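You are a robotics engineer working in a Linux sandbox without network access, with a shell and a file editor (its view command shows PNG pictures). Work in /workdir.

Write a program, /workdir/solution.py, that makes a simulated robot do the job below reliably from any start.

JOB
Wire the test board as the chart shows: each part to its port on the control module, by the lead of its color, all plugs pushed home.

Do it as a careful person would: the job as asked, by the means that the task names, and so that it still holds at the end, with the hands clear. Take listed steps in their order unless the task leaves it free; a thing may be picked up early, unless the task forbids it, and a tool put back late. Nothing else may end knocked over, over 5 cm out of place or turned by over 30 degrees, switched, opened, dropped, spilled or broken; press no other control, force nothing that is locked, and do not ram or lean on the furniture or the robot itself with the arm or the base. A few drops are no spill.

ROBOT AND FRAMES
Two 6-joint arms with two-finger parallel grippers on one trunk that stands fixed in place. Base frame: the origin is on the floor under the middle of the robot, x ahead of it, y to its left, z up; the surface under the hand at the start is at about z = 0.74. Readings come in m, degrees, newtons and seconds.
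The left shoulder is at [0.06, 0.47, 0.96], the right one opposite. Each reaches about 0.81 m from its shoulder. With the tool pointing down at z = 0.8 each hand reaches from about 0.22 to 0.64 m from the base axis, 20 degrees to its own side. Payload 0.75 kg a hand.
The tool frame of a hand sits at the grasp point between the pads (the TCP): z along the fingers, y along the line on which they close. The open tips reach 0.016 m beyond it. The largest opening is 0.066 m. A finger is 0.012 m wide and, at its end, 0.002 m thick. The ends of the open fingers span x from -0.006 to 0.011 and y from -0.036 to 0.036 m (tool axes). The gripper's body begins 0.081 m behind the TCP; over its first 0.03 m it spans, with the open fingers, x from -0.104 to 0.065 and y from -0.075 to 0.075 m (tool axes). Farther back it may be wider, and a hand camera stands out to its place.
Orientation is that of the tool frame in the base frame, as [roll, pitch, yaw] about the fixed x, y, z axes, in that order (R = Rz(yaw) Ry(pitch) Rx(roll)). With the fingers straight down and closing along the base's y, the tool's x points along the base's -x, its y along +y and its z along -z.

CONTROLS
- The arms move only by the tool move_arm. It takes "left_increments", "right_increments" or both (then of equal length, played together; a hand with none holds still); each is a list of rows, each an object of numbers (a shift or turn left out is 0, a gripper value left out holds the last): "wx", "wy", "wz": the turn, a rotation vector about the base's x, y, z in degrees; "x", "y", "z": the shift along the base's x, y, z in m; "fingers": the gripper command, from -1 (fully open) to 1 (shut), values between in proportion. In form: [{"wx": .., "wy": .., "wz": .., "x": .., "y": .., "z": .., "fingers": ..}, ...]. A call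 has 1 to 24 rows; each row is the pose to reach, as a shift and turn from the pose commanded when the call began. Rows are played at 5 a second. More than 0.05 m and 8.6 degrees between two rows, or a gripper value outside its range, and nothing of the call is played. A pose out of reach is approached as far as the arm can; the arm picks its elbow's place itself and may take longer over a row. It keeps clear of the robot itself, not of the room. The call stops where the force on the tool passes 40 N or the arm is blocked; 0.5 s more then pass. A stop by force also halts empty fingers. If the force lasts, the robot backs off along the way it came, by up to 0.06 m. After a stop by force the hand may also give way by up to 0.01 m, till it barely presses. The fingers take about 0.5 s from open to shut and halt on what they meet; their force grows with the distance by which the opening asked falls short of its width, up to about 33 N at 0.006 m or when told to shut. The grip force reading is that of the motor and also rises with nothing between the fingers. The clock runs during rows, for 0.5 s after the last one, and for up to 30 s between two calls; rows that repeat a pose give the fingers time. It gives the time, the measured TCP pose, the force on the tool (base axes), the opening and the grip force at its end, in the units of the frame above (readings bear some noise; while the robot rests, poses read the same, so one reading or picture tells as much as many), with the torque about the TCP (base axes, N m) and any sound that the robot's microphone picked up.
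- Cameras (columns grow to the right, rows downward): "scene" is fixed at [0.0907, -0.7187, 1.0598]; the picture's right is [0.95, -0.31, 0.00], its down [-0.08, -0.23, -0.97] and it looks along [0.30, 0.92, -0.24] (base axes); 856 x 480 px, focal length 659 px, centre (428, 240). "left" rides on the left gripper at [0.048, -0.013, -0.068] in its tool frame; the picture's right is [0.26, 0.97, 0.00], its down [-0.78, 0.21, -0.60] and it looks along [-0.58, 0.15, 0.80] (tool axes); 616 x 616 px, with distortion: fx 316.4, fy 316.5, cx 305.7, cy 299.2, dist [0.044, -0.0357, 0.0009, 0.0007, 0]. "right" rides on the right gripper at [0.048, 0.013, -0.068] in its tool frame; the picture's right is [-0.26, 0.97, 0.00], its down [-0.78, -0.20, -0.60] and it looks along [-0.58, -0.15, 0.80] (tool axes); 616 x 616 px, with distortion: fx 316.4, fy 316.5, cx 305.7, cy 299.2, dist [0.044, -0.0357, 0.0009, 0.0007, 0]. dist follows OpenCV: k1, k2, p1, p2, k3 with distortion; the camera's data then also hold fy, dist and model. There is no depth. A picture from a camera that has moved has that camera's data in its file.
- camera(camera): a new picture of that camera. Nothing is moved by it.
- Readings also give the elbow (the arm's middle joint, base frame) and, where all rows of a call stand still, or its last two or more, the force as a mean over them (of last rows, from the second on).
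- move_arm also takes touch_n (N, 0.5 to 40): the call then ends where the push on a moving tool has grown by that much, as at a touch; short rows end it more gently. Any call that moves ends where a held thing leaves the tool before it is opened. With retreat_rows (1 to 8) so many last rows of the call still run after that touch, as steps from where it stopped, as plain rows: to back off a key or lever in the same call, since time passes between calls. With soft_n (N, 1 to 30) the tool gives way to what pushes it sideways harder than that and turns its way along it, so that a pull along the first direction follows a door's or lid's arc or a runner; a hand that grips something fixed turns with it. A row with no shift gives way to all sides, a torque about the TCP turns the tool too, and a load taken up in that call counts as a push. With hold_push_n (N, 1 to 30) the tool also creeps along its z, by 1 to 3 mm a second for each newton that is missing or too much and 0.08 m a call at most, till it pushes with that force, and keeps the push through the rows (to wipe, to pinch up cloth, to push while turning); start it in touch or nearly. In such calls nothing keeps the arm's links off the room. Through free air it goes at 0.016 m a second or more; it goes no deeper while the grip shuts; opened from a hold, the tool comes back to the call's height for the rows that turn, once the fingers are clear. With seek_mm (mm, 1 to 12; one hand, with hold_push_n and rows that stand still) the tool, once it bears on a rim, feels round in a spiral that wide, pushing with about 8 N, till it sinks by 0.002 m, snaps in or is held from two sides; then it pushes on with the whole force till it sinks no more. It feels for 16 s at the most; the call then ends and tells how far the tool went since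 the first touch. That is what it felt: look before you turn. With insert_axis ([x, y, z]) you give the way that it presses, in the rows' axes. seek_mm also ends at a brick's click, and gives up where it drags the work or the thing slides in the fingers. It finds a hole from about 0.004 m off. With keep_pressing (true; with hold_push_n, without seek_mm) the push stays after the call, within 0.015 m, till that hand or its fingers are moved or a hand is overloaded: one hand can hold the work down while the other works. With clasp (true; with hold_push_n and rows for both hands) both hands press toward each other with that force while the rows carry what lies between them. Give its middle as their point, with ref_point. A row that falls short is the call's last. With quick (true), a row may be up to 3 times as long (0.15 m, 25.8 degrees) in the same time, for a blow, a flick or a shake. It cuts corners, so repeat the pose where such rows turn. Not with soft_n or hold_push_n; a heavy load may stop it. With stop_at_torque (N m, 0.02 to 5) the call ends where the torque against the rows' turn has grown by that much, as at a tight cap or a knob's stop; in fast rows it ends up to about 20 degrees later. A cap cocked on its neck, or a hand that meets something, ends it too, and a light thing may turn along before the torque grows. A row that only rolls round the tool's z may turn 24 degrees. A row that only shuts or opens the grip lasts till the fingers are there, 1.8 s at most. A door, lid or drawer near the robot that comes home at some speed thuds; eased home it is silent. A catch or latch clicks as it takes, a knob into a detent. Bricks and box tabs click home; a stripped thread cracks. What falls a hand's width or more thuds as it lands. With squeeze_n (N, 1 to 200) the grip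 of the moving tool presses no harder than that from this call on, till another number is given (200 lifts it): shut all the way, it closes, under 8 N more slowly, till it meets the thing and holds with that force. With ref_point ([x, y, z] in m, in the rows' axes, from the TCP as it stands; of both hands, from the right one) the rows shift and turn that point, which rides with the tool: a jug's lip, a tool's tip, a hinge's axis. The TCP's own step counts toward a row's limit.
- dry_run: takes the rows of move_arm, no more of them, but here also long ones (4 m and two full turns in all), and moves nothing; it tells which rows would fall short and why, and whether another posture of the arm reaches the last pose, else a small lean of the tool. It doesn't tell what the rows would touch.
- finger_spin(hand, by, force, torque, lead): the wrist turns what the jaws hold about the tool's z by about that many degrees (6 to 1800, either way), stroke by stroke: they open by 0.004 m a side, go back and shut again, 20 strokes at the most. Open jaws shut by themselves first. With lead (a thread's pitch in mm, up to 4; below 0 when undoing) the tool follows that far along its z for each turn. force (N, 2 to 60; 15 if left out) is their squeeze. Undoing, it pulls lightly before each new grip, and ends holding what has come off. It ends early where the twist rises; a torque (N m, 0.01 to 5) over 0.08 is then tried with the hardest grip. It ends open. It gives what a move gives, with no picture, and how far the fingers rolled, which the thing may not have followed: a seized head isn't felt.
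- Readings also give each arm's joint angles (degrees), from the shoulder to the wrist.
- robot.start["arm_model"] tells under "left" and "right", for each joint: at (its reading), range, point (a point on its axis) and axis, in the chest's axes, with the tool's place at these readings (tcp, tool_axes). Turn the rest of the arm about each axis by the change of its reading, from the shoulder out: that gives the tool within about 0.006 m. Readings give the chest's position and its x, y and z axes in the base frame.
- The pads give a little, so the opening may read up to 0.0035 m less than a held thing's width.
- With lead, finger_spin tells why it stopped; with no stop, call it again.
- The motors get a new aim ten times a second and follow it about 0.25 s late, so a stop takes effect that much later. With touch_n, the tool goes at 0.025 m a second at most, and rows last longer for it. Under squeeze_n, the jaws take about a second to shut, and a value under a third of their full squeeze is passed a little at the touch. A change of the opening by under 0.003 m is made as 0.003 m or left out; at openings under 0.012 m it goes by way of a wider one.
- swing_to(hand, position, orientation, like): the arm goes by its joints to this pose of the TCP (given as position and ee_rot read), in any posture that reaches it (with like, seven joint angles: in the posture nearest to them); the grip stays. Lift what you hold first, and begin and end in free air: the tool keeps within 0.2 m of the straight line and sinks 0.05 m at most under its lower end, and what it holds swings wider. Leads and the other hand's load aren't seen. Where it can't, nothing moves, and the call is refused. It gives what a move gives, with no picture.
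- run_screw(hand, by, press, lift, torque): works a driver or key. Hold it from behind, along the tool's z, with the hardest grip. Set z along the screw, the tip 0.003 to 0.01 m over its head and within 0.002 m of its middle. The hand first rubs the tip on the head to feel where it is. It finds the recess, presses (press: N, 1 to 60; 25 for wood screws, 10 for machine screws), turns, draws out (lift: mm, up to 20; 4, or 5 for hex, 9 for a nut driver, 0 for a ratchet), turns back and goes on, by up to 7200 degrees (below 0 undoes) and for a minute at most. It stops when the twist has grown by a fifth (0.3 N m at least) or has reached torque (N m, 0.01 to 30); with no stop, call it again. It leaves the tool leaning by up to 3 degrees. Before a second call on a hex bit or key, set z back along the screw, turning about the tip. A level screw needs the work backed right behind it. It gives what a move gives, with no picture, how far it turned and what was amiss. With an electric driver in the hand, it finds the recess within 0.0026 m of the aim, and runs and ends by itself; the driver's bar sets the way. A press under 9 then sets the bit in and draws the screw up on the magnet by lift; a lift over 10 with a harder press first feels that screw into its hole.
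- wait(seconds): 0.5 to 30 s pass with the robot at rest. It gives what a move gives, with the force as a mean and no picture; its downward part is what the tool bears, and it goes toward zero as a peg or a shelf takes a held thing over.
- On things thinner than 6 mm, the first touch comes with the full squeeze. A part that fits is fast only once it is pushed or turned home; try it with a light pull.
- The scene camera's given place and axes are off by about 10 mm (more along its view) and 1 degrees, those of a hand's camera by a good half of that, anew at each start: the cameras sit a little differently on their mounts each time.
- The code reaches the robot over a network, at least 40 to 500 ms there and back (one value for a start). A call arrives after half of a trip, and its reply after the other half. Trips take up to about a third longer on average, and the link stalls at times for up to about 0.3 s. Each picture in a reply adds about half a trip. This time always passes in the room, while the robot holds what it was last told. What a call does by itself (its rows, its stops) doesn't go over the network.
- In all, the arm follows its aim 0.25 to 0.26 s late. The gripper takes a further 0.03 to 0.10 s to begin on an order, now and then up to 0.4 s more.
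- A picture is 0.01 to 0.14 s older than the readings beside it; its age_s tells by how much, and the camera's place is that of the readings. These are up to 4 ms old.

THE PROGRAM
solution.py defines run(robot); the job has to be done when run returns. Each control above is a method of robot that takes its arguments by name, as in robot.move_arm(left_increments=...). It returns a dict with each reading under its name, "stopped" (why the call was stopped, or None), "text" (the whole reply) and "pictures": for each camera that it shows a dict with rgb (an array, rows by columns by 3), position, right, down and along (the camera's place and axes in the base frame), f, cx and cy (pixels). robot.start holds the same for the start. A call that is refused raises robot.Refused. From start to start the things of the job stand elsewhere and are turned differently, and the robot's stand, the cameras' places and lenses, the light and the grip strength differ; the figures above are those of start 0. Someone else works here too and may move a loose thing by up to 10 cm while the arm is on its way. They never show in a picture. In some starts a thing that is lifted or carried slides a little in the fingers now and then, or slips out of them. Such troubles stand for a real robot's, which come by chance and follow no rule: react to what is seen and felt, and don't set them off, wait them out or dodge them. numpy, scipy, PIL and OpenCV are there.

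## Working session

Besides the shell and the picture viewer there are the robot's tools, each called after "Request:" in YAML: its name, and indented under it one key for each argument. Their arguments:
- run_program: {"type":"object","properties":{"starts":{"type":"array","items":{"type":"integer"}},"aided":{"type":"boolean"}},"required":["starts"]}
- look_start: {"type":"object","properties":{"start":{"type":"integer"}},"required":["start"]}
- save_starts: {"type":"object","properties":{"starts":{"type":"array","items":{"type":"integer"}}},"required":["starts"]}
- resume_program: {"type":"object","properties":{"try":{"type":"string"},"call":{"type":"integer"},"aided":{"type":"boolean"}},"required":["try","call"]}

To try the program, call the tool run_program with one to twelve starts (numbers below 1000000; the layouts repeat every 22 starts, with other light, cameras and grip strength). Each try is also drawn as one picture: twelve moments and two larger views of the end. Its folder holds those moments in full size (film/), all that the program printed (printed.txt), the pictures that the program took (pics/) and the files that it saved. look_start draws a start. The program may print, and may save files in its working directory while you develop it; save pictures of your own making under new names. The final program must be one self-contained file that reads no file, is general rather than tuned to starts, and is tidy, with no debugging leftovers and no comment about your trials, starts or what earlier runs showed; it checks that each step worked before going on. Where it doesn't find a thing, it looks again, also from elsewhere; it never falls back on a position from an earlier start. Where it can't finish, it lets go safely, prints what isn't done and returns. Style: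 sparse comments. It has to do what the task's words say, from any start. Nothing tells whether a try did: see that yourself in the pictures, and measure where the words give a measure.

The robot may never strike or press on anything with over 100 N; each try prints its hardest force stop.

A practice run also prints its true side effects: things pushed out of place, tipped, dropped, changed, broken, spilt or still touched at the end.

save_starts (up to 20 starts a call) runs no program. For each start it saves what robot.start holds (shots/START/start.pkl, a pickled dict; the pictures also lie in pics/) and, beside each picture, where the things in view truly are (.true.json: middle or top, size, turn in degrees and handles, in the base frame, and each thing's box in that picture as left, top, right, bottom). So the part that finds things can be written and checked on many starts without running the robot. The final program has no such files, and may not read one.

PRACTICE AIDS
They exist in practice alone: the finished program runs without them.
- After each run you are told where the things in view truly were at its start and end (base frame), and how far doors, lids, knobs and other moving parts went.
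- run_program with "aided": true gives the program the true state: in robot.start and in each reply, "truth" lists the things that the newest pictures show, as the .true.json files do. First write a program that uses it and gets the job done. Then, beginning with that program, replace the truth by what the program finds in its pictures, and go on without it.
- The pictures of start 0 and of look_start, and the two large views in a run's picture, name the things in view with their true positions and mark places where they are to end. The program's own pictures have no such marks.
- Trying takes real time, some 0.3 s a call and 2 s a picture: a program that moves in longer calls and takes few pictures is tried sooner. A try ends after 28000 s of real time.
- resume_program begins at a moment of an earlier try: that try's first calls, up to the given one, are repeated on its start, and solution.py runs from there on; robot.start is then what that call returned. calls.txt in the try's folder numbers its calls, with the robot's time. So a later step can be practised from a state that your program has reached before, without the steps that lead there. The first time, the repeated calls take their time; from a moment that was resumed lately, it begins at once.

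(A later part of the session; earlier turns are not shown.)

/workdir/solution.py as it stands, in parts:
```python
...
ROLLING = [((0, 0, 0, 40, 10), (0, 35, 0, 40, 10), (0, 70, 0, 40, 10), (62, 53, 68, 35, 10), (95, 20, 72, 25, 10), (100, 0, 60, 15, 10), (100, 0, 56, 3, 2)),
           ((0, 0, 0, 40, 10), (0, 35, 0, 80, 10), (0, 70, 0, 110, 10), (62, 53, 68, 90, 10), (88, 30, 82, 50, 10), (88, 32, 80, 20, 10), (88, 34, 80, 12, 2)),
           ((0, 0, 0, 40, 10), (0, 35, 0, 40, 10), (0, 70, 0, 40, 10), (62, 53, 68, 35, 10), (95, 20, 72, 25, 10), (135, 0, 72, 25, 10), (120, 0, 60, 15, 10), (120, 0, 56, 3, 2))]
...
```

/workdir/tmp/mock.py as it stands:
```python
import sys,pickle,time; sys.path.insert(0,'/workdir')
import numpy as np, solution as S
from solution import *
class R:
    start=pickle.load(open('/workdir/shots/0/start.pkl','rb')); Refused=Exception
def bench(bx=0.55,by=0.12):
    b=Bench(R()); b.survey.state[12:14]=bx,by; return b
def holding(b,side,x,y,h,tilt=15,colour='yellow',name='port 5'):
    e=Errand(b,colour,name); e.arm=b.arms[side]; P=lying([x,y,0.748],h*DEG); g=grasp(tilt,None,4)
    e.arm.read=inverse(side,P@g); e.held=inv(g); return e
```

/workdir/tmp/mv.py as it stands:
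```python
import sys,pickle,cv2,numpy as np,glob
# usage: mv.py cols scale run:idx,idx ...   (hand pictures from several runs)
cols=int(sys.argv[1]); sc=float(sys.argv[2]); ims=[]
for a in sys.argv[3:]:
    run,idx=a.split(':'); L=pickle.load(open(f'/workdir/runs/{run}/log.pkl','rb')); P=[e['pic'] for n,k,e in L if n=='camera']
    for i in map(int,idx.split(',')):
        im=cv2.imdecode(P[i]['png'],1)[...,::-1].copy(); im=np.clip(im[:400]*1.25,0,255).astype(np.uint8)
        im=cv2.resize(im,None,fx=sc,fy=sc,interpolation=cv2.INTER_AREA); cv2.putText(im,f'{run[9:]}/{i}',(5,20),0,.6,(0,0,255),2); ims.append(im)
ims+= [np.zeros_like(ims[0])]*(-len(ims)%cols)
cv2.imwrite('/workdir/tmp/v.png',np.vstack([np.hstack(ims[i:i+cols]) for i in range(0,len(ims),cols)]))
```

Request:
run_program:
  starts: [12,17,20,5,3,4,6,9]
  aided: true

```text
start 12: the program ran to its end; ended at 1090 s after 487 calls; force stops 0; side effects: none; picture: runs/021_start12/film.png
truly, at the start (base frame, m): yellow lead middle [0.312, 0.194, 0.743]; yellow plug middle [0.315, 0.401, 0.748], turned -3.0 degrees; yellow plug middle [0.314, -0.012, 0.748], turned 180.0 degrees; red lead middle [0.332, 0.061, 0.743]; red plug middle [0.332, 0.267, 0.748], turned -1.0 degrees; red plug middle [0.334, -0.145, 0.748], turned -180.0 degrees; white lead middle [0.388, 0.106, 0.743]; white plug middle [0.389, 0.312, 0.748], turned 0.0 degrees; white plug middle [0.387, -0.1, 0.748], turned 180.0 degrees; blue lead middle [0.445, 0.174, 0.743]; blue plug middle [0.457, 0.379, 0.748], turned -3.0 degrees; blue plug middle [0.429, -0.032, 0.748], turned 174.0 degrees; green lead middle [0.462, 0.096, 0.743]; green plug middle [0.477, 0.302, 0.748], turned -5.0 degrees; green plug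 middle [0.437, -0.108, 0.748], turned 167.0 degrees; thumb nut middle [0.56, 0.591, 0.864], turned -90.0 degrees
truly, at the end (base frame, m): yellow lead middle [0.346, 0.189, 0.743]; yellow plug middle [0.367, 0.391, 0.748], turned 5.0 degrees; yellow plug middle [0.315, -0.012, 0.748], turned 177.0 degrees; red lead middle [0.421, 0.137, 0.746]; red plug middle [0.437, 0.342, 0.748], turned -1.0 degrees; red plug middle [0.411, -0.069, 0.748], turned -180.0 degrees; white lead middle [0.416, -0.016, 0.753]; white plug middle [0.349, 0.077, 0.749], turned 40.0 degrees; white plug middle [0.541, -0.154, 0.78], turned -93.0 degrees; blue lead middle [0.48, 0.248, 0.784]; blue plug middle [0.541, 0.266, 0.78], turned -93.0 degrees; blue plug middle [0.541, 0.2, 0.779], turned 90.0 degrees; green lead middle [0.456, 0.037, 0.763]; green plug middle [0.541, 0.16, 0.78], turned 89.0 degrees; green plug middle [0.54, -0.09, 0.78], turned 91.0 degrees; thumb nut middle [0.56, 0.591, 0.864], turned -90.0 degrees
Not done: red to heater, red to port 3, yellow to door switch, yellow to port 5, white to port 4
FAILED green port 2 the plug was not where it had been seen ; FAILED white port 4 the fingers did not close on the right thing

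start 17: the program ran to its end; ended at 1142 s after 543 calls; force stops 0; side effects: green lead a on the floor; green lead b on the floor; picture: runs/021_start17/film.png
truly, at the start (base frame, m): yellow lead middle [0.274, 0.097, 0.743]; yellow plug middle [0.275, 0.303, 0.748], turned 0.0 degrees; yellow plug middle [0.272, -0.109, 0.748], turned 180.0 degrees; red lead middle [0.347, 0.145, 0.743]; red plug middle [0.373, 0.35, 0.748], turned -7.0 degrees; red plug middle [0.322, -0.059, 0.748], turned 173.0 degrees; white lead middle [0.411, 0.18, 0.743]; white plug middle [0.412, 0.386, 0.748], turned 0.0 degrees; white plug middle [0.409, -0.026, 0.748], turned 180.0 degrees; blue lead middle [0.45, 0.04, 0.743]; blue plug middle [0.439, 0.245, 0.748], turned 3.0 degrees; blue plug middle [0.461, -0.166, 0.748], turned -177.0 degrees; green lead middle [0.471, 0.172, 0.743]; green plug middle [0.459, 0.378, 0.748], turned 4.0 degrees; green plug middle [0.484, -0.033, 0.748], turned -176.0 degrees; thumb nut middle [0.56, 0.591, 0.864], turned -90.0 degrees
truly, at the end (base frame, m): yellow lead middle [0.269, 0.097, 0.743]; yellow plug middle [0.275, 0.303, 0.748], turned 0.0 degrees; yellow plug middle [0.273, -0.108, 0.748], turned -176.0 degrees; red lead middle [0.343, 0.146, 0.743]; red plug middle [0.373, 0.35, 0.748], turned -10.0 degrees; red plug middle [0.322, -0.059, 0.748], turned 173.0 degrees; white lead middle [0.466, -0.044, 0.765]; white plug middle [0.541, 0.08, 0.78], turned 90.0 degrees; white plug middle [0.541, -0.155, 0.78], turned 91.0 degrees; blue lead middle [0.433, 0.224, 0.759]; blue plug middle [0.541, 0.265, 0.78], turned -92.0 degrees; blue plug middle [0.541, 0.2, 0.78], turned -91.0 degrees; thumb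 nut middle [0.56, 0.591, 0.864], turned -90.0 degrees; pump housing middle [0.546, 0.645, 0.851], turned -90.0 degrees; scaled impeller middle [0.571, 0.512, 0.752], turned -70.0 degrees
Not done: red to heater, red to port 3, yellow to door switch, yellow to port 5, green to wash motor, green to port 2
FAILED green wash motor the fingers did not get down

start 20: the program ran to its end; ended at 1377 s after 577 calls; force stops 0; side effects: none; picture: runs/021_start20/film.png
truly, at the start (base frame, m): yellow lead middle [0.301, 0.044, 0.743]; yellow plug middle [0.303, 0.25, 0.748], turned -1.0 degrees; yellow plug middle [0.298, -0.162, 0.748], turned 179.0 degrees; red lead middle [0.324, 0.101, 0.743]; red plug middle [0.317, 0.307, 0.748], turned 2.0 degrees; red plug middle [0.32, -0.104, 0.748], turned 176.0 degrees; white lead middle [0.353, -0.025, 0.743]; white plug middle [0.361, 0.181, 0.748], turned -4.0 degrees; white plug middle [0.335, -0.23, 0.748], turned 171.0 degrees; blue lead middle [0.411, -0.016, 0.743]; blue plug middle [0.41, 0.19, 0.748], turned 0.0 degrees; blue plug middle [0.412, -0.222, 0.748], turned -180.0 degrees; green lead middle [0.48, 0.156, 0.743]; green plug middle [0.475, 0.362, 0.748], turned 1.0 degrees; green plug middle [0.485, -0.05, 0.748], turned -179.0 degrees
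truly, at the end (base frame, m): yellow lead middle [0.306, 0.039, 0.743]; yellow plug middle [0.305, 0.245, 0.748], turned 1.0 degrees; yellow plug middle [0.305, -0.167, 0.748], turned 180.0 degrees; red lead middle [0.333, 0.129, 0.743]; red plug middle [0.32, 0.334, 0.748], turned 1.0 degrees; red plug middle [0.363, -0.074, 0.748], turned -169.0 degrees; white lead middle [0.355, -0.154, 0.759]; white plug middle [0.541, -0.205, 0.78], turned -91.0 degrees; white plug middle [0.236, -0.2, 0.749], turned 0.0 degrees; blue lead middle [0.434, 0.174, 0.767]; blue plug middle [0.54, 0.216, 0.78], turned 88.0 degrees; blue plug middle [0.541, 0.15, 0.78], turned 90.0 degrees; green lead middle [0.498, 0.006, 0.764]; green plug middle [0.541, 0.11, 0.78], turned 90.0 degrees; green plug middle [0.541, -0.14, 0.78], turned 90.0 degrees; thumb nut middle [0.56, 0.541, 0.864], turned -90.0 degrees
Not done: red to heater, red to port 3, yellow to door switch, yellow to port 5, white to port 4

start 5: the program ran to its end; ended at 1135 s after 500 calls; force stops 2, the hardest at 52 N; side effects: none; picture: runs/021_start5/film.png
truly, at the start (base frame, m): yellow lead middle [0.217, 0.1, 0.743]; yellow plug middle [0.223, 0.306, 0.748], turned -2.0 degrees; yellow plug middle [0.212, -0.106, 0.748], turned 178.0 degrees; red lead middle [0.368, 0.285, 0.743]; red plug middle [0.396, 0.489, 0.748], turned -7.0 degrees; red plug middle [0.349, 0.08, 0.748], turned 174.0 degrees; white lead middle [0.295, 0.137, 0.743]; white plug middle [0.313, 0.342, 0.748], turned -5.0 degrees; white plug middle [0.277, -0.068, 0.748], turned 175.0 degrees; blue lead middle [0.403, 0.089, 0.743]; blue plug middle [0.384, 0.293, 0.748], turned 2.0 degrees; blue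 plug middle [0.424, -0.116, 0.748], turned -174.0 degrees; green lead middle [0.391, 0.086, 0.744]; green plug middle [0.429, 0.285, 0.748], turned 0.0 degrees; green plug middle [0.349, -0.113, 0.748], turned 176.0 degrees; scaled impeller middle [0.495, 0.55, 0.752], turned -70.0 degrees
truly, at the end (base frame, m): yellow lead middle [0.213, 0.085, 0.743]; yellow plug middle [0.214, 0.291, 0.748], turned 0.0 degrees; yellow plug middle [0.212, -0.121, 0.748], turned -179.0 degrees; red lead middle [0.321, 0.338, 0.754]; red plug middle [0.49, 0.395, 0.78], turned -90.0 degrees; red plug middle [0.238, 0.203, 0.755], turned 112.0 degrees; white lead middle [0.341, 0.224, 0.747]; white plug middle [0.36, 0.414, 0.749], turned 18.0 degrees; white plug middle [0.238, 0.051, 0.748], turned 144.0 degrees; blue lead middle [0.389, 0.273, 0.759]; blue plug middle [0.491, 0.315, 0.78], turned -88.0 degrees; blue plug middle [0.49, 0.25, 0.78], turned 92.0 degrees; green lead middle [0.416, 0.07, 0.76]; green plug middle [0.49, 0.21, 0.779], turned 89.0 degrees; green plug middle [0.491, -0.04, 0.78], turned -91.0 degrees; scaled impeller middle [0.495, 0.55, 0.752], turned -70.0 degrees
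Not done: red to port 3, yellow to door switch, yellow to port 5, white to sensor, white to port 4
FAILED blue port 1 the fingers did not close on the right thing ; FAILED blue port 1 the fingers did not get down ; FAILED red port 3 the plug was not where it had been seen ; FAILED red port 3 the plug was not where it had been seen ; FAILED red port 3 the plug was not where it had been seen

start 3: the program ran to its end; ended at 737 s after 358 calls; force stops 1, the hardest at 40 N; side effects: none; picture: runs/021_start3/film.png
truly, at the start (base frame, m): yellow lead middle [0.243, -0.018, 0.743]; yellow plug middle [0.246, 0.188, 0.748], turned -1.0 degrees; yellow plug middle [0.24, -0.224, 0.748], turned 179.0 degrees; red lead middle [0.287, 0.132, 0.743]; red plug middle [0.269, 0.337, 0.748], turned 5.0 degrees; red plug middle [0.304, -0.073, 0.748], turned -175.0 degrees; white lead middle [0.322, -0.032, 0.743]; white plug middle [0.306, 0.173, 0.748], turned 5.0 degrees; white plug middle [0.338, -0.237, 0.748], turned -175.0 degrees; blue lead middle [0.356, 0.042, 0.743]; blue plug middle [0.343, 0.247, 0.748], turned 3.0 degrees; blue plug middle [0.37, -0.164, 0.748], turned -176.0 degrees; green lead middle [0.375, -0.021, 0.743]; green plug middle [0.358, 0.184, 0.748], turned 4.0 degrees; green plug middle [0.392, -0.226, 0.748], turned -175.0 degrees; thumb nut middle [0.51, 0.491, 0.864], turned -90.0 degrees
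truly, at the end (base frame, m): yellow lead middle [0.233, -0.016, 0.743]; yellow plug middle [0.256, 0.188, 0.748], turned -5.0 degrees; yellow plug middle [0.222, -0.221, 0.748], turned -178.0 degrees; red lead middle [0.293, 0.131, 0.747]; red plug middle [0.31, 0.335, 0.749], turned 70.0 degrees; red plug middle [0.32, -0.071, 0.749], turned -60.0 degrees; white lead middle [0.334, -0.322, 0.739]; white plug middle [0.217, -0.268, 0.749], turned -5.0 degrees; white plug middle [0.491, -0.255, 0.78], turned -90.0 degrees; blue lead middle [0.395, 0.162, 0.764]; blue plug middle [0.491, 0.165, 0.78], turned -91.0 degrees; blue plug middle [0.491, 0.1, 0.78], turned 90.0 degrees; green lead middle [0.372, -0.284, 0.729]; green plug middle [0.334, -0.338, 0.593], turned -119.0 degrees; green plug middle [0.491, -0.19, 0.78], turned 91.0 degrees; thumb nut middle [0.51, 0.491, 0.864], turned -90.0 degrees
Not done: red to heater, red to port 3, yellow to door switch, yellow to port 5, green to port 2, white to port 4
FAILED white port 4 the cable can't be reached ; FAILED white port 4 the cable can't be reached ; FAILED white port 4 the cable can't be reached ; FAILED white port 4 the cable can't be reached ; FAILED white port 4 the cable can't be reached ; FAILED white port 4 the cable can't be reached ; FAILED white port 4 the cable can't be reached ; FAILED white port 4 the cable can't be reached ; FAILED white port 4 the cable can't be reached

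start 4: the program ran to its end; ended at 852 s after 399 calls; force stops 0; side effects: none; picture: runs/021_start4/film.png
truly, at the start (base frame, m): yellow lead middle [0.237, 0.12, 0.743]; yellow plug middle [0.227, 0.325, 0.748], turned 4.0 degrees; yellow plug middle [0.235, -0.087, 0.748], turned 177.0 degrees; red lead middle [0.26, 0.019, 0.743]; red plug middle [0.267, 0.225, 0.748], turned -1.0 degrees; red plug middle [0.251, -0.186, 0.748], turned 178.0 degrees; white lead middle [0.301, 0.097, 0.743]; white plug middle [0.266, 0.3, 0.748], turned 13.0 degrees; white plug middle [0.334, -0.107, 0.748], turned -170.0 degrees; blue lead middle [0.346, -0.006, 0.743]; blue plug middle [0.346, 0.2, 0.748], turned 0.0 degrees; blue plug middle [0.346, -0.212, 0.748], turned 180.0 degrees; green lead middle [0.423, -0.023, 0.743]; green plug middle [0.411, 0.183, 0.748], turned 3.0 degrees; green plug middle [0.434, -0.228, 0.748], turned -177.0 degrees; scaled impeller middle [0.495, 0.45, 0.752], turned -70.0 degrees
truly, at the end (base frame, m): yellow lead middle [0.235, 0.12, 0.743]; yellow plug middle [0.227, 0.325, 0.748], turned 4.0 degrees; yellow plug middle [0.235, -0.086, 0.748], turned -180.0 degrees; red lead middle [0.256, 0.01, 0.743]; red plug middle [0.264, 0.214, 0.748], turned -10.0 degrees; red plug middle [0.25, -0.194, 0.748], turned 174.0 degrees; white lead middle [0.46, -0.059, 0.782]; white plug middle [0.491, 0.03, 0.78], turned -90.0 degrees; white plug middle [0.491, -0.205, 0.78], turned -92.0 degrees; blue lead middle [0.382, 0.178, 0.766]; blue plug middle [0.491, 0.215, 0.78], turned 88.0 degrees; blue plug middle [0.491, 0.15, 0.78], turned 91.0 degrees; green lead middle [0.404, -0.017, 0.756]; green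 plug middle [0.491, 0.11, 0.78], turned -90.0 degrees; green plug middle [0.491, -0.14, 0.78], turned -92.0 degrees; thumb nut middle [0.51, 0.541, 0.864], turned -90.0 degrees
Not done: red to heater, red to port 3, yellow to door switch, yellow to port 5

start 6: the program ran to its end; ended at 1727 s after 749 calls; force stops 2, the hardest at 55 N; side effects: none; picture: runs/021_start6/film.png
truly, at the start (base frame, m): yellow lead middle [0.286, 0.003, 0.743]; yellow plug middle [0.27, 0.208, 0.748], turned 4.0 degrees; yellow plug middle [0.302, -0.202, 0.748], turned -176.0 degrees; red lead middle [0.382, 0.154, 0.743]; red plug middle [0.412, 0.358, 0.748], turned -8.0 degrees; red plug middle [0.353, -0.05, 0.748], turned 172.0 degrees; white lead middle [0.387, 0.03, 0.743]; white plug middle [0.408, 0.235, 0.748], turned -8.0 degrees; white plug middle [0.373, -0.175, 0.748], turned 177.0 degrees; blue lead middle [0.427, 0.06, 0.743]; blue plug middle [0.427, 0.266, 0.748], turned 0.0 degrees; blue plug middle [0.427, -0.146, 0.748], turned -180.0 degrees; green lead middle [0.474, 0.019, 0.743]; green plug middle [0.472, 0.225, 0.748], turned 0.0 degrees; green plug middle [0.475, -0.187, 0.748], turned -180.0 degrees; thumb nut middle [0.56, 0.541, 0.864], turned -90.0 degrees
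truly, at the end (base frame, m): yellow lead middle [0.284, 0.002, 0.743]; yellow plug middle [0.252, 0.204, 0.748], turned 14.0 degrees; yellow plug middle [0.302, -0.203, 0.748], turned -174.0 degrees; red lead middle [0.401, 0.149, 0.744]; red plug middle [0.43, 0.351, 0.748], turned -16.0 degrees; red plug middle [0.375, -0.053, 0.748], turned 166.0 degrees; white lead middle [0.336, 0.128, 0.748]; white plug middle [0.339, 0.242, 0.752], turned 179.0 degrees; white plug middle [0.338, 0.019, 0.749], turned 53.0 degrees; blue lead middle [0.494, 0.128, 0.771]; blue plug middle [0.541, 0.215, 0.78], turned 91.0 degrees; blue plug middle [0.541, 0.15, 0.78], turned -91.0 degrees; green lead middle [0.461, -0.015, 0.766]; green plug middle [0.541, -0.14, 0.78], turned 91.0 degrees; pump housing middle [0.546, 0.595, 0.851], turned -90.0 degrees; scaled impeller middle [0.545, 0.45, 0.752], turned -70.0 degrees
Not done: red to heater, red to port 3, yellow to door switch, yellow to port 5, white to sensor, white to port 4
FAILED green wash motor the fingers did not close on the right thing ; FAILED blue port 1 the fingers did not close on the right thing ; FAILED white sensor the fingers did not close on the right thing ; FAILED white sensor the fingers did not close on the right thing ; FAILED white sensor the plug was not where it had been seen

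start 9: the program ran to its end; ended at 893 s after 429 calls; force stops 1, the hardest at 52 N; side effects: none; picture: runs/021_start9/film.png
truly, at the start (base frame, m): yellow lead middle [0.248, 0.178, 0.744]; yellow plug middle [0.245, 0.384, 0.748], turned 0.0 degrees; yellow plug middle [0.245, -0.028, 0.748], turned 177.0 degrees; red lead middle [0.251, 0.103, 0.743]; red plug middle [0.283, 0.307, 0.748], turned -9.0 degrees; red plug middle [0.221, -0.101, 0.748], turned 174.0 degrees; white lead middle [0.357, 0.214, 0.743]; white plug middle [0.359, 0.42, 0.748], turned -1.0 degrees; white plug middle [0.354, 0.008, 0.748], turned 179.0 degrees; blue lead middle [0.374, 0.066, 0.743]; blue plug middle [0.388, 0.272, 0.748], turned -4.0 degrees; blue plug middle [0.361, -0.14, 0.748], turned 176.0 degrees; green lead middle [0.426, 0.177, 0.743]; green plug middle [0.437, 0.383, 0.748], turned -3.0 degrees; green plug middle [0.416, -0.029, 0.748], turned 177.0 degrees; thumb nut middle [0.51, 0.641, 0.864], turned -90.0 degrees
truly, at the end (base frame, m): yellow lead middle [0.245, 0.178, 0.744]; yellow plug middle [0.245, 0.384, 0.748], turned -2.0 degrees; yellow plug middle [0.245, -0.028, 0.748], turned 177.0 degrees; red lead middle [0.253, 0.103, 0.743]; red plug middle [0.281, 0.308, 0.748], turned -5.0 degrees; red plug middle [0.221, -0.1, 0.748], turned 174.0 degrees; white lead middle [0.399, 0.011, 0.757]; white plug middle [0.491, 0.13, 0.78], turned -90.0 degrees; white plug middle [0.491, -0.105, 0.78], turned -91.0 degrees; blue lead middle [0.344, 0.327, 0.756]; blue plug middle [0.318, 0.475, 0.751], turned 109.0 degrees; blue plug middle [0.491, 0.25, 0.78], turned 90.0 degrees; green lead middle [0.405, 0.08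, 0.756]; green plug middle [0.491, 0.21, 0.78], turned -90.0 degrees; thumb nut middle [0.51, 0.641, 0.864], turned -90.0 degrees; scaled impeller middle [0.495, 0.55, 0.752], turned -70.0 degrees
Not done: red to heater, red to port 3, blue to inlet valve, yellow to door switch, yellow to port 5
FAILED blue inlet valve the fingers did not close on the right thing
```

```bash
cd /workdir
python3 tmp/ro.py -q 021; python3 tmp/ro.py 021 | cut -c1-150 | head -120
```

```text
('0', 'flat', 'False') 1 / 6
('0', 'flat', 'True') 0 / 3
('0', 'side', 'False') 6 / 21
('0', 'side', 'True') 2 / 9
('1', 'flat', 'False') 5 / 11
('1', 'flat', 'True') 3 / 7
('1', 'side', 'False') 3 / 12
('1', 'side', 'True') 2 / 8
('2', 'flat', 'False') 9 / 10
('2', 'flat', 'True') 1 / 7
('2', 'side', 'False') 7 / 17
('2', 'side', 'True') 3 / 7
12 p10 g (436 -100 742 r0 p-1 h-102) right 5 F sp (363 -169 h-95) -0.0 v2 1 bend -7 -0.0 o F -> r88 p-0 h-12 0.0147 OK 
12 p13 g (369 -204 742 r88 p-0 h-12) right 15 S sp (288 -170 h-74) -0.1 v0 1 bend 63 -0.1 o F -> r18 p-6 h9 0.015 -- 
12 p16 g (290 -180 747 r18 p-6 h9) right 0 S sp (378 -169 h-98) -0.0 v0 1 bend 105 -0.0 o F -> r1 p-1 h11 0.0168 OK 
12 p32 g (484 110 740 r2 p-0 h9) left 40 F sp (362 145 h49) -0.7 v2 -1 bend -9 -0.7  T -> r-1 p-1 h-30 0.017 -- 
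12 p42 b (452 373 742 r-0 p-1 h87) left 20 F sp (406 386 h86) -0.0 v0 -1 bend 1 -0.0 o F -> r0 p15 h49 0.0168 -- 
12 p52 b (441 53 741 r1 p0 h-54) left 20 F sp (331 325 h-86) -0.0 v1 1 bend 2 -0.0  T -> r82 p-1 h-25 0.0147 OK 
12 p56 b (260 254 747 r82 p-1 h-25) left 5 S sp (375 445 h-141) -1.1 v2 1 bend 116 -1.1  T -> r0 p-1 h-68 0.017 OK 
12 p70 w (386 -82 743 r-1 p-0 h-93) right 10 F sp (393 -124 h-91) -0.0 v0 1 bend -3 -0.0 o F -> r0 p19 h-60 0.017 -- 
12 p86 w (382 155 742 r0 p-1 h90) left 20 F sp (377 130 h66) -0.3 v1 -1 bend -6 -0.3  T -> r66 p-2 h23 0.015 OK 
12 p89 w (370 132 748 r66 p-2 h23) left 15 S sp (362 115 h75) -0.1 v2 -1 bend -81 -0.1  T -> r78 p2 h-20 0.0147 -- 
12 p92 w (360 107 744 r78 p2 h-20) left 15 S sp (362 100 h86) -0.0 v0 -1 bend -136 -0.0  T -> r67 p1 h-7 0.0147 -- 
12 p95 w (354 108 746 r67 p1 h-7) left 15 S sp (362 100 h92) -6.0 v1 1 bend -127 -6.0  T -> r73 p1 h13 0.0147 -- 
12 p98 w (331 102 747 r73 p1 h13) left 15 S sp (362 100 h104) -5.9 v1 1 bend -120 -5.9  T -> r90 p0 h50 0.015 -- T
12 p105 w (376 104 748 r-18 p-1 h-14) left 35 S sp (362 100 h92) -68.2 v2 1 bend -135 -15.7  T -> r90 p1 h-119 0.015 -- 
12 p108 w (369 103 744 r90 p1 h-119) left 15 S sp (362 100 h77) -0.1 v0 -1 bend 135 -0.1  T ->  0 -- S
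17 p14 g (494 16 740 r1 p-1 h-70) left 30 F sp (308 250 h-99) -6.0 v2 -1 bend -1 -6.0 o F -> r90 p-1 h170 0.0149 OK R
17 p17 g (299 243 744 r90 p-1 h170) left 15 S sp (382 445 h-132) -0.8 v0 1 bend -27 -0.8 o F -> r89 p-1 h-170 0.0149 -- 
17 p21 g (321 369 744 r89 p-1 h-170) left 15 S sp (352 415 h-171) -3.5 v1 -1 bend 30 -3.5 o F -> r-1 p0 h81 0.017 OK RRR
17 p47 g (446 400 741 r-0 p-1 h87) left 20 F sp (370 444 h98) -0.0 v1 -1 bend 18 -0.0 o F -> r-0 p-1 h93 0.0167 -- 
17 p61 b (430 240 742 r-0 p-1 h93) left 20 F sp (371 220 h93) -0.0 v1 -1 bend 0 -0.0 o F -> r-1 p-0 h48 0.017 -- 
17 p71 b (427 -62 742 r2 p-1 h-79) left 40 F sp (446 205 h-116) -0.3 v0 1 bend 6 -0.3  T -> r-0 p0 h-51 0.0167 -- 
17 p83 w (400 -22 742 r0 p-0 h-91) right -5 F sp (341 -125 h-89) -0.0 v2 1 bend -2 -0.0 o F -> r90 p-1 h-3 0.0149 OK 
17 p86 w (355 -161 742 r90 p-1 h-3) right 15 S sp (356 -170 h-53) -0.6 v0 1 bend 50 -0.6 o F -> r102 p0 h18 0.0149 -- 
17 p89 w (356 -181 746 r102 p0 h18) right 15 S sp (356 -170 h-55) -0.5 v0 1 bend 74 -0.5 o F -> r109 p0 h18 0.0149 -- 
17 p92 w (355 -182 747 r109 p0 h18) right 15 S sp (356 -170 h-55) -0.5 v1 1 bend 73 -0.5 o F -> r24 p-4 h10 0.0149 -- 
17 p96 w (330 -172 748 r24 p-4 h10) right 10 S sp (326 -170 h-64) -0.3 v2 1 bend 74 -0.3 o F -> r22 p0 h44 0.0149 -- 
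17 p99 w (321 -173 750 r22 p0 h44) right 20 S sp (326 -170 h-52) -0.6 v0 1 bend 95 -0.6 o F -> r22 p1 h35 0.0149 -- 
17 p102 w (322 -177 750 r22 p1 h35) right 15 S sp (326 -170 h-54) -0.6 v1 1 bend 88 -0.6 o F -> r22 p4 h23 0.0149 -- 
17 p105 w (304 -179 749 r22 p4 h23) right 10 S sp (311 -170 h-76) -0.1 v2 1 bend 69 -0.1 o F -> r20 p-2 h20 0.017 OK 
17 p117 w (341 159 744 r91 p0 h91) left 15 S sp (371 115 h78) -0.1 v1 -1 bend -17 -0.1  T -> r1 p-1 h41 0.0167 OK 
17 p120 w (374 149 741 r1 p-1 h41) left 30 F sp (371 130 h69) -3.3 v2 -1 bend -58 -3.3  T -> r-1 p-0 h-51 0.017 -- 
20 p14 g (477 -46 739 r1 p-1 h-89) right -20 F sp (311 -176 h-87) -0.0 v2 1 bend -3 -0.0 o F -> r90 p-1 h8 0.0152 OK 
20 p17 g (332 -189 742 r90 p-1 h8) right 15 S sp (386 -221 h-88) -0.0 v0 1 bend 68 -0.0 o F -> r88 p1 h-5 0.015 -- 
20 p20 g (383 -231 741 r88 p1 h-5) right 15 S sp (356 -221 h-81) -0.0 v2 1 bend 46 -0.0 o F -> r19 p-1 h25 0.0152 -- 
20 p23 g (353 -235 748 r19 p-1 h25) right 15 S sp (401 -176 h-94) -0.0 v0 1 bend 89 -0.0 o F -> r-1 p-1 h15 0.0169 OK 
20 p38 g (429 45 741 r90 p-0 h17) left 15 S sp (373 123 h63) -5.7 v1 1 bend -15 -5.7  T -> r2 p-1 h85 0.0169 OK 
20 p41 g (322 145 741 r2 p-1 h85) left 20 F sp (418 122 h72) -5.9 v2 1 bend -17 -5.9  T -> r17 p-1 h177 0.0172 -- 
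20 p51 b (401 191 741 r-0 p-1 h81) left 20 F sp (374 257 h91) -0.0 v2 -1 bend -10 -0.0 o F -> r96 p4 h18 0.015 OK 
20 p54 b (384 303 743 r96 p4 h18) left 15 S sp (375 347 h84) -0.0 v0 -1 bend -36 -0.0 o F -> r-1 p-0 h8 0.0169 OK 
20 p67 b (351 5 741 r-0 p-0 h-50) left 20 F sp (359 288 h-111) -0.2 v2 1 bend 31 -0.2  T -> r16 p5 h-61 0.0169 -- 
20 p77 w (324 -226 742 r-0 p-1 h-99) right 20 F sp (326 -222 h-63) -0.3 v1 1 bend -6 -0.3 o F -> r64 p1 h-15 0.0152 OK 
20 p80 w (314 -208 746 r64 p1 h-15) right 15 S sp (311 -222 h-81) -0.0 v0 1 bend 67 -0.0 o F -> r90 p-1 h9 0.015 -- 
20 p83 w (304 -221 743 r90 p-1 h9) right 15 S sp (311 -222 h-80) -0.0 v1 1 bend 88 -0.0 o F -> r0 p-1 h94 0.0169 OK 
20 p107 w (246 -247 743 r90 p-0 h-41) right 0 S sp (281 -222 h-72) -0.1 v2 1 bend 0 -0.1  T -> r89 p-0 h-41 0.015 -- 
20 p110 w (251 -229 743 r89 p-0 h-41) right 0 S sp (281 -222 h-41) -1.0 v0 1 bend 0 -1.0  T -> r89 p-0 h-41 0.015 -- 
20 p113 w (251 -227 742 r89 p-0 h-41) right 0 S sp (281 -222 h-42) -1.0 v1 1 bend 0 -1.0  T -> r90 p-0 h-50 0.0152 -- 
20 p117 w (241 -203 743 r90 p-0 h-50) right -10 S sp (281 -222 h-80) -0.0 v2 1 bend 0 -0.0  T -> r90 p1 h-30 0.015 -- 
20 p120 w (266 -233 743 r90 p1 h-30) right 10 S sp (296 -222 h-60) -0.4 v0 1 bend 59 -0.4  T -> r89 p1 h-23 0.015 -- 
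20 p123 w (278 -242 742 r89 p1 h-23) right 15 S sp (326 -222 h-69) -0.2 v1 1 bend 76 -0.2  T -> r89 p-0 h-42 0.015 -- 
20 p127 w (263 -219 743 r89 p-0 h-42) right 5 S sp (281 -222 h-77) -0.1 v0 1 bend 65 -0.1  T -> r89 p-1 h-39 0.015 -- 
20 p130 w (257 -237 743 r89 p-1 h-39) right 0 S sp (281 -222 h-38) -1.1 v1 1 bend 0 -1.1  T ->  0 -- 
3 p10 g (384 -217 741 r-0 p-1 h-85) right 20 F sp (309 -267 h-53) -0.6 v2 1 bend -2 -0.6 o F -> r81 p2 h5 0.0148 OK 
3 p13 g (309 -320 746 r81 p2 h5) right 15 S sp (294 -268 h-74) -0.1 v0 1 bend 80 -0.1 o F -> r18 p-3 h-16 0.0148 -- 
3 p16 g (284 -303 747 r18 p-3 h-16) right 0 S sp (293 -253 h-73) -0.1 v2 1 bend 57 -0.1 o F -> r1 p-1 h-3 0.017 OK 
3 p26 g (376 7 741 r90 p-0 h50) right 15 S sp (293 -268 h83) -0.0 v0 -1 bend -2 -0.0  T -> r8 p-11 h52 0.017 OK 
3 p29 g (262 -203 741 r8 p-11 h52) right -15 F sp (398 -222 h156) -1.8 v1 -1 bend -72 -1.8  T -> r0 p-1 h93 0.017 -- R
3 p43 b (336 245 741 r0 p-1 h93) left 20 F sp (368 227 h91) -0.0 v1 -1 bend 1 -0.0 o F -> r91 p-0 h32 0.0152 OK 
3 p46 b (373 250 741 r91 p-0 h32) left 15 S sp (308 242 h88) -0.0 v2 -1 bend -26 -0.0 o F -> r-19 p-8 h1 0.0152 -- S
3 p49 b (304 243 748 r-19 p-8 h1) left -5 S sp (353 227 h43) -5.3 v0 1 bend -41 -5.3 o F -> r-0 p-13 h99 0.017 OK 
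3 p59 b (345 -93 740 r0 p-0 h-59) left 30 F sp (338 197 h-108) -23.8 v2 -1 bend 19 -23.8  T -> r-2 p15 h14 0.017 -- 
3 p70 w (329 -205 742 r-1 p-0 h-86) right 20 F sp (324 -208 h-82) -0.0 v0 1 bend -3 -0.0 o F -> r1 p1 h-31 0.017 -- 
3 p80 w (298 51 742 r0 p-0 h82) right 35 F sp (294 -238 h101) -5.9 v2 1 bend -18 -5.9  T -> r91 p-1 h85 0 OK R
4 p12 g (425 -221 741 r-0 p-1 h-87) right 20 F sp (382 -221 h-116) -5.7 v1 -1 bend -2 -5.7 o F -> r1 p8 h-131 0.0168 -- 
4 p22 g (416 167 740 r-1 p-1 h70) left 20 F sp (369 139 h104) -5.9 v1 1 bend -4 -5.9  T -> r25 p1 h103 0.0168 -- 
4 p33 g (422 125 748 r68 p-6 h21) left 15 S sp (369 124 h62) -5.7 v2 1 bend -42 -5.7  T -> r-2 p9 h122 0.0168 OK 
4 p45 b (337 193 741 r-1 p-1 h86) left 20 F sp (340 273 h88) -0.0 v1 -1 bend -3 -0.0 o F -> r90 p-0 h32 0.0147 OK 
4 p48 b (352 295 742 r90 p-0 h32) left 15 S sp (310 304 h90) -0.0 v2 -1 bend -28 -0.0 o F -> r-17 p-4 h-0 0.0171 OK 
4 p61 b (306 9 746 r-17 p-0 h-51) left 20 F sp (369 228 h-107) -0.1 v1 1 bend 26 -0.1  T -> r-1 p-0 h-46 0.0168 -- 
4 p71 w (324 -93 742 r-1 p-1 h-74) right 20 F sp (323 -101 h-78) -0.2 v0 1 bend 4 -0.2 o F -> r1 p14 h-38 0.0168 -- 
4 p81 w (283 97 741 r2 p-1 h99) left 30 F sp (309 94 h76) -5.9 v2 1 bend -8 -5.9  T -> r0 p15 h152 0.0168 -- 
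5 p12 b (383 279 745 r-0 p-1 h92) left 20 F sp (346 426 h96) -0.0 v0 -1 bend -4 -0.0 o F -> r0 p1 h60 0.017 -- 
5 p22 b (393 86 747 r3 p-10 h-65) left 20 F sp (347 367 h-86) -0.0 v0 1 bend -5 -0.0  T -> r81 p-5 h75 0.0152 OK TS
5 p37 b (298 310 751 r112 p-1 h99) left 5 S sp (405 201 h-140) -1.1 v0 1 bend -89 -1.1  T -> r-2 p22 h-6 0.017 OK 
5 p50 g (293 43 747 r1 p-0 h-82) right -5 F sp (314 -128 h-68) -16.5 v2 1 bend 15 -16.5 o F -> r2 p-1 h26 0.0152 OK 
5 p53 g (315 -141 747 r2 p-1 h26) right 20 S sp (329 -82 h-65) -0.3 v1 1 bend 90 -0.3 o F -> r89 p-0 h2 0.0152 -- 
5 p56 g (314 -78 747 r89 p-0 h2) right 15 S sp (314 -127 h-75) -0.1 v2 1 bend 47 -0.1 o F -> r109 p0 h25 0.0152 -- 
5 p59 g (309 -134 750 r109 p0 h25) right 15 S sp (359 -113 h-71) -5.8 v2 -1 bend 96 -5.8 o F -> r-2 p-0 h179 0.017 OK 
5 p69 g (429 115 743 r2 p-1 h111) left 10 F sp (315 97 h80) -0.0 v0 -1 bend 1 -0.0  T -> r-1 p29 h87 0.017 -- 
5 p79 r (401 472 745 r-1 p-0 h80) left 20 F sp (378 457 h109) -0.2 v1 -1 bend 2 -0.2 o F -> r0 p1 h111 0.017 -- 
5 p89 r (340 136 744 r0 p0 h-79) left 20 F sp (318 383 h-53) -0.6 v2 1 bend 4 -0.6  T -> r85 p11 h26 0.0152 OK SS
5 p92 r (313 321 746 r85 p11 h26) left 15 S sp (302 263 h-70) -0.2 v0 1 bend 97 -0.2  T -> r92 p27 h-17 0.0148 -- 
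5 p96 r (302 212 747 r92 p27 h-17) left 15 S sp (376 157 h-127) -0.6 v1 1 bend 79 -0.6  T -> r-17 p25 h-60 0.0152 -- T
5 p105 r (303 204 751 r-17 p25 h-63) left 40 S sp (376 157 h-119) -0.4 v0 1 bend 25 -0.4  T -> r65 p28 h-65 0.0152 -- 
5 p108 r (379 160 750 r65 p28 h-65) left 40 S sp (361 157 h-98) -0.0 v1 1 bend 2 -0.0  T -> r65 p29 h-68 0.0152 -- 
5 p113 r (363 160 751 r64 p28 h-68) left 15 S sp (302 217 h-103) -5.9 v0 -1 bend 4 -5.9  T ->  0 -- RRRRR
6 p12 g (471 -174 741 r-0 p-1 h-89) right 15 F sp (405 -215 h-87) -4.0 v0 1 bend -2 -4.0 o F -> r89 p-0 h-44 0.0149 OK 
6 p15 g (396 -237 742 r89 p-0 h-44) right 15 S sp (345 -216 h-65) -0.3 v1 1 bend 21 -0.3 o F -> r21 p4 h-24 0.0151 -- 
6 p18 g (322 -221 747 r21 p4 h-24) right 20 S sp (405 -215 h-88) -0.0 v1 1 bend 62 -0.0 o F -> r18 p-3 h-25 0.0216 OK 
6 p35 g (431 132 744 r-13 p-6 h47) left 20 F sp (327 99 h57) -0.5 v0 -1 bend -10 -0.5  T -> r16 p-4 h-16 0.0167 -- 
6 p45 b (417 264 742 r-1 p-0 h90) left 20 F sp (355 309 h90) -0.0 v2 -1 bend 0 -0.0 o F -> r99 p-5 h26 0.0149 OK 
6 p48 b (351 365 741 r99 p-5 h26) left 15 S sp (339 384 h79) -0.1 v0 -1 bend -51 -0.1 o F -> r70 p-3 h2 0.0149 -- 
6 p51 b (335 389 747 r70 p-3 h2) left 10 S sp (325 353 h88) -0.0 v0 -1 bend -87 -0.0 o F -> r-18 p-7 h2 0.0149 -- 
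6 p54 b (321 361 746 r-18 p-7 h2) left -5 S sp (310 353 h88) -0.0 v1 -1 bend -85 -0.0 o F -> r64 p-0 h-5 0.0149 -- 
6 p57 b (309 353 746 r64 p-0 h-5) left 5 S sp (295 323 h84) -0.0 v2 -1 bend -89 -0.0 o F -> r8 p-15 h27 0.017 OK 
6 p68 b (394 8 741 r92 p0 h-26) left 15 S sp (296 248 h-78) -0.1 v0 1 bend 52 -0.1  T -> r105 p-0 h-62 0.0151 -- 
6 p71 b (276 228 748 r105 p-0 h-62) left -20 S sp (445 324 h-154) -1.7 v0 1 bend 120 -1.7  T -> r109 p2 h-170 0.0149 -- ST
6 p77 b (358 344 746 r105 p-1 h172) left 15 S sp (354 398 h94) -0.0 v1 -1 bend 78 -0.0  T -> r112 p1 h154 0.0149 -- 
6 p80 b (379 388 747 r112 p1 h154) left 15 S sp (324 398 h87) -0.0 v1 -1 bend 69 -0.0  T -> r21 p-1 h154 0.0149 -- 
6 p83 b (346 400 749 r21 p-1 h154) left 20 S sp (355 368 h92) -0.0 v2 -1 bend 64 -0.0  T -> r-1 p0 h20 0.017 OK 
6 p86 b (357 407 742 r-1 p0 h20) left 25 F sp (339 398 h96) -0.0 v0 -1 bend -78 -0.0  T -> r83 p-8 h18 0.017 -- TSR
6 p101 w (369 -156 742 r-0 p-0 h-95) right 20 F sp (360 -156 h-64) -0.3 v2 1 bend -2 -0.3 o F -> r90 p-0 h-5 0.0149 OK 
6 p104 w (380 -209 742 r90 p-0 h-5) right 15 S sp (360 -216 h-87) -0.0 v2 1 bend 51 -0.0 o F -> r23 p-0 h28 0.0208 OK 
6 p117 w (352 -197 746 r99 p13 h12) right 25 S sp (360 -202 h-66) -0.3 v0 1 bend 46 -0.3 o F -> r101 p12 h-0 0.0149 -- 
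6 p120 w (350 -224 746 r101 p12 h-0) right 40 S sp (360 -217 h-51) -0.7 v1 1 bend 48 -0.7 o F -> r103 p11 h6 0.0149 -- 
6 p123 w (348 -209 746 r103 p11 h6) right 40 S sp (345 -217 h-70) -0.2 v2 1 bend 44 -0.2 o F -> r24 p-3 h19 0.0149 -- 
6 p126 w (337 -217 748 r24 p-3 h19) right 10 S sp (375 -216 h169) -2.4 v0 -1 bend 179 -2.4 o F -> r16 p-7 h76 0.0167 OK 
6 p130 w (367 59 748 r16 p-7 h76) left -10 F sp (327 68 h64) -0.3 v1 -1 bend -18 -0.3 o F -> r99 p-4 h40 0.0149 OK 
6 p133 w (324 136 744 r99 p-4 h40) left 15 S sp (327 143 h76) -0.1 v2 -1 bend -35 -0.1 o F -> r-21 p-0 h-9 0.0149 -- 
6 p136 w (327 158 748 r-21 p-0 h-9) left 10 S sp (431 249 h-157) -1.8 v0 1 bend 178 -1.8 o F -> r92 p20 h-62 0.0149 -- 
6 p140 w (451 263 747 r92 p20 h-62) left 15 S sp (355 278 h74) -0.1 v0 -1 bend -107 -0.1 o F -> r90 p21 h-7 0.0149 -- 
6 p144 w (354 276 748 r90 p21 h-7) left 15 S sp (340 278 h88) -0.0 v1 -1 bend -95 -0.0 o F -> r90 p17 h-15 0.0149 -- 
6 p148 w (332 267 748 r90 p17 h-15) left 15 S sp (341 263 h93) -0.0 v2 -1 bend -109 -0.0 o F -> r90 p20 h-15 0.0149 -- 
6 p152 w (335 265 747 r90 p20 h-15) left 15 S sp (341 263 h89) -0.0 v0 -1 bend -105 -0.0 o F -> r91 p16 h2 0.0151 -- 
6 p155 w (337 264 749 r91 p16 h2) left 15 S sp (341 263 h97) -0.0 v1 -1 bend -94 -0.0 o F -> r90 p0 h-11 0.0149 -- 
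6 p158 w (330 251 745 r90 p0 h-11) left 15 S sp (326 248 h94) -0.0 v2 -1 bend -106 -0.0 o F -> r91 p20 h-18 0.0149 -- 
6 p162 w (321 250 748 r91 p20 h-18) left 15 S sp (326 248 h88) -0.0 v0 -1 bend -108 -0.0 o F ->  0 -- 
9 p11 g (411 -23 743 r0 p-0 h-93) right -10 F sp (325 -61 h-90) -0.0 v1 1 bend -2 -0.0 o F -> r-0 p1 h-28 0.0169 -- 
9 p22 g (398 239 743 r-1 p-1 h53) left 20 F sp (310 209 h71) -0.2 v1 -1 bend -19 -0.2  T -> r17 p-5 h23 0.015 OK 
9 p25 g (306 198 748 r17 p-5 h23) left 20 S sp (295 179 h92) -6.0 v1 1 bend -70 -6.0  T -> r82 p-7 h70 0.0169 OK T
9 p37 b (378 265 744 r-0 p-0 h93) left 20 F sp (310 239 h63) -0.3 v1 -1 bend 0 -0.3 o F -> r75 p-4 h19 0.015 OK 
```

```bash
cd /workdir
grep -n -E "look|take|roll |tug|FAILED|SEATED" runs/021_start17/trace.txt | sed -n 8,40p | cut -c1-150; python3 tmp/mv.py 3 0.9 020_start14:8,9,10 020_start40:8,9,10 020_start43:7,8,9 021_start17:15,19,22
```

```text
32: look left [480.  13.] 10 {'green': ['(494 16 740 | r1 p-1 h-70)']}
33: take green (494 16 740 | r1 p-1 h-70) left 30 for wash motor
42:  roll 2 -1 bend -1 -6.0 anchored False
47: look left [304. 260.] -10 {'green': ['(299 243 744 | r90 p-1 h170)']}
48: take green (299 243 744 | r90 p-1 h170) left 15 for wash motor
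57:  roll 0 1 bend -27 -0.8 anchored False
61: look left [383. 444.] -10 {'green': ['(322 364 744 | r90 p1 h-170)', '(510 509 742 | r89 p-1 h112)']}
63: look left [322. 364.] -10 {'green': ['(321 369 744 | r89 p-1 h-170)']}
64: take green (321 369 744 | r89 p-1 h-170) left 15 for wash motor
73:  roll 1 -1 bend 30 -3.5 anchored False
80: look left [352. 415.] -10 {'green': ['(521 519 742 | r-1 p0 h81)']}
81: take green (521 519 742 | r-1 p0 h81) left 30 for wash motor
88:FAILED green wash motor the fingers did not get down
91: look left [521. 519.] -10 {'green': ['(526 516 743 | r-0 p0 h80)']}
92: take green (526 516 743 | r-0 p0 h80) left 40 for wash motor
107: look left [433. 443.] -10 {'green': ['(429 443 742 | r-0 p-0 h101)']}
108: take green (429 443 742 | r-0 p-0 h101) left 0 for wash motor
124: look left [459. 442.] -10 {'green': ['(463 427 742 | r-0 p-1 h80)']}
125: take green (463 427 742 | r-0 p-1 h80) left 0 for wash motor
141: look left [427. 436.] -10 {'green': ['(427 432 742 | r-0 p-1 h102)']}
142: take green (427 432 742 | r-0 p-1 h102) left 0 for wash motor
159: look left [459. 439.] -10 {'green': ['(454 431 742 | r0 p-1 h85)']}
160: take green (454 431 742 | r0 p-1 h85) left 0 for wash motor
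176: look left [446. 372.] -10 {'green': ['(446 400 741 | r-0 p-1 h87)']}
177: take green (446 400 741 | r-0 p-1 h87) left 20 for port 2
186:  roll 1 -1 bend 18 -0.0 anchored False
191: look left [370. 443.] -10 {}
193: look left [320. 459.] -10 {}
195: look left [430. 499.] -10 {}
197: look left [430. 359.] -10 {}
199: look left [370. 319.] -10 {}
201: look left [290. 279.] -10 {}
203: look left [430. 139.] -10 {}
```

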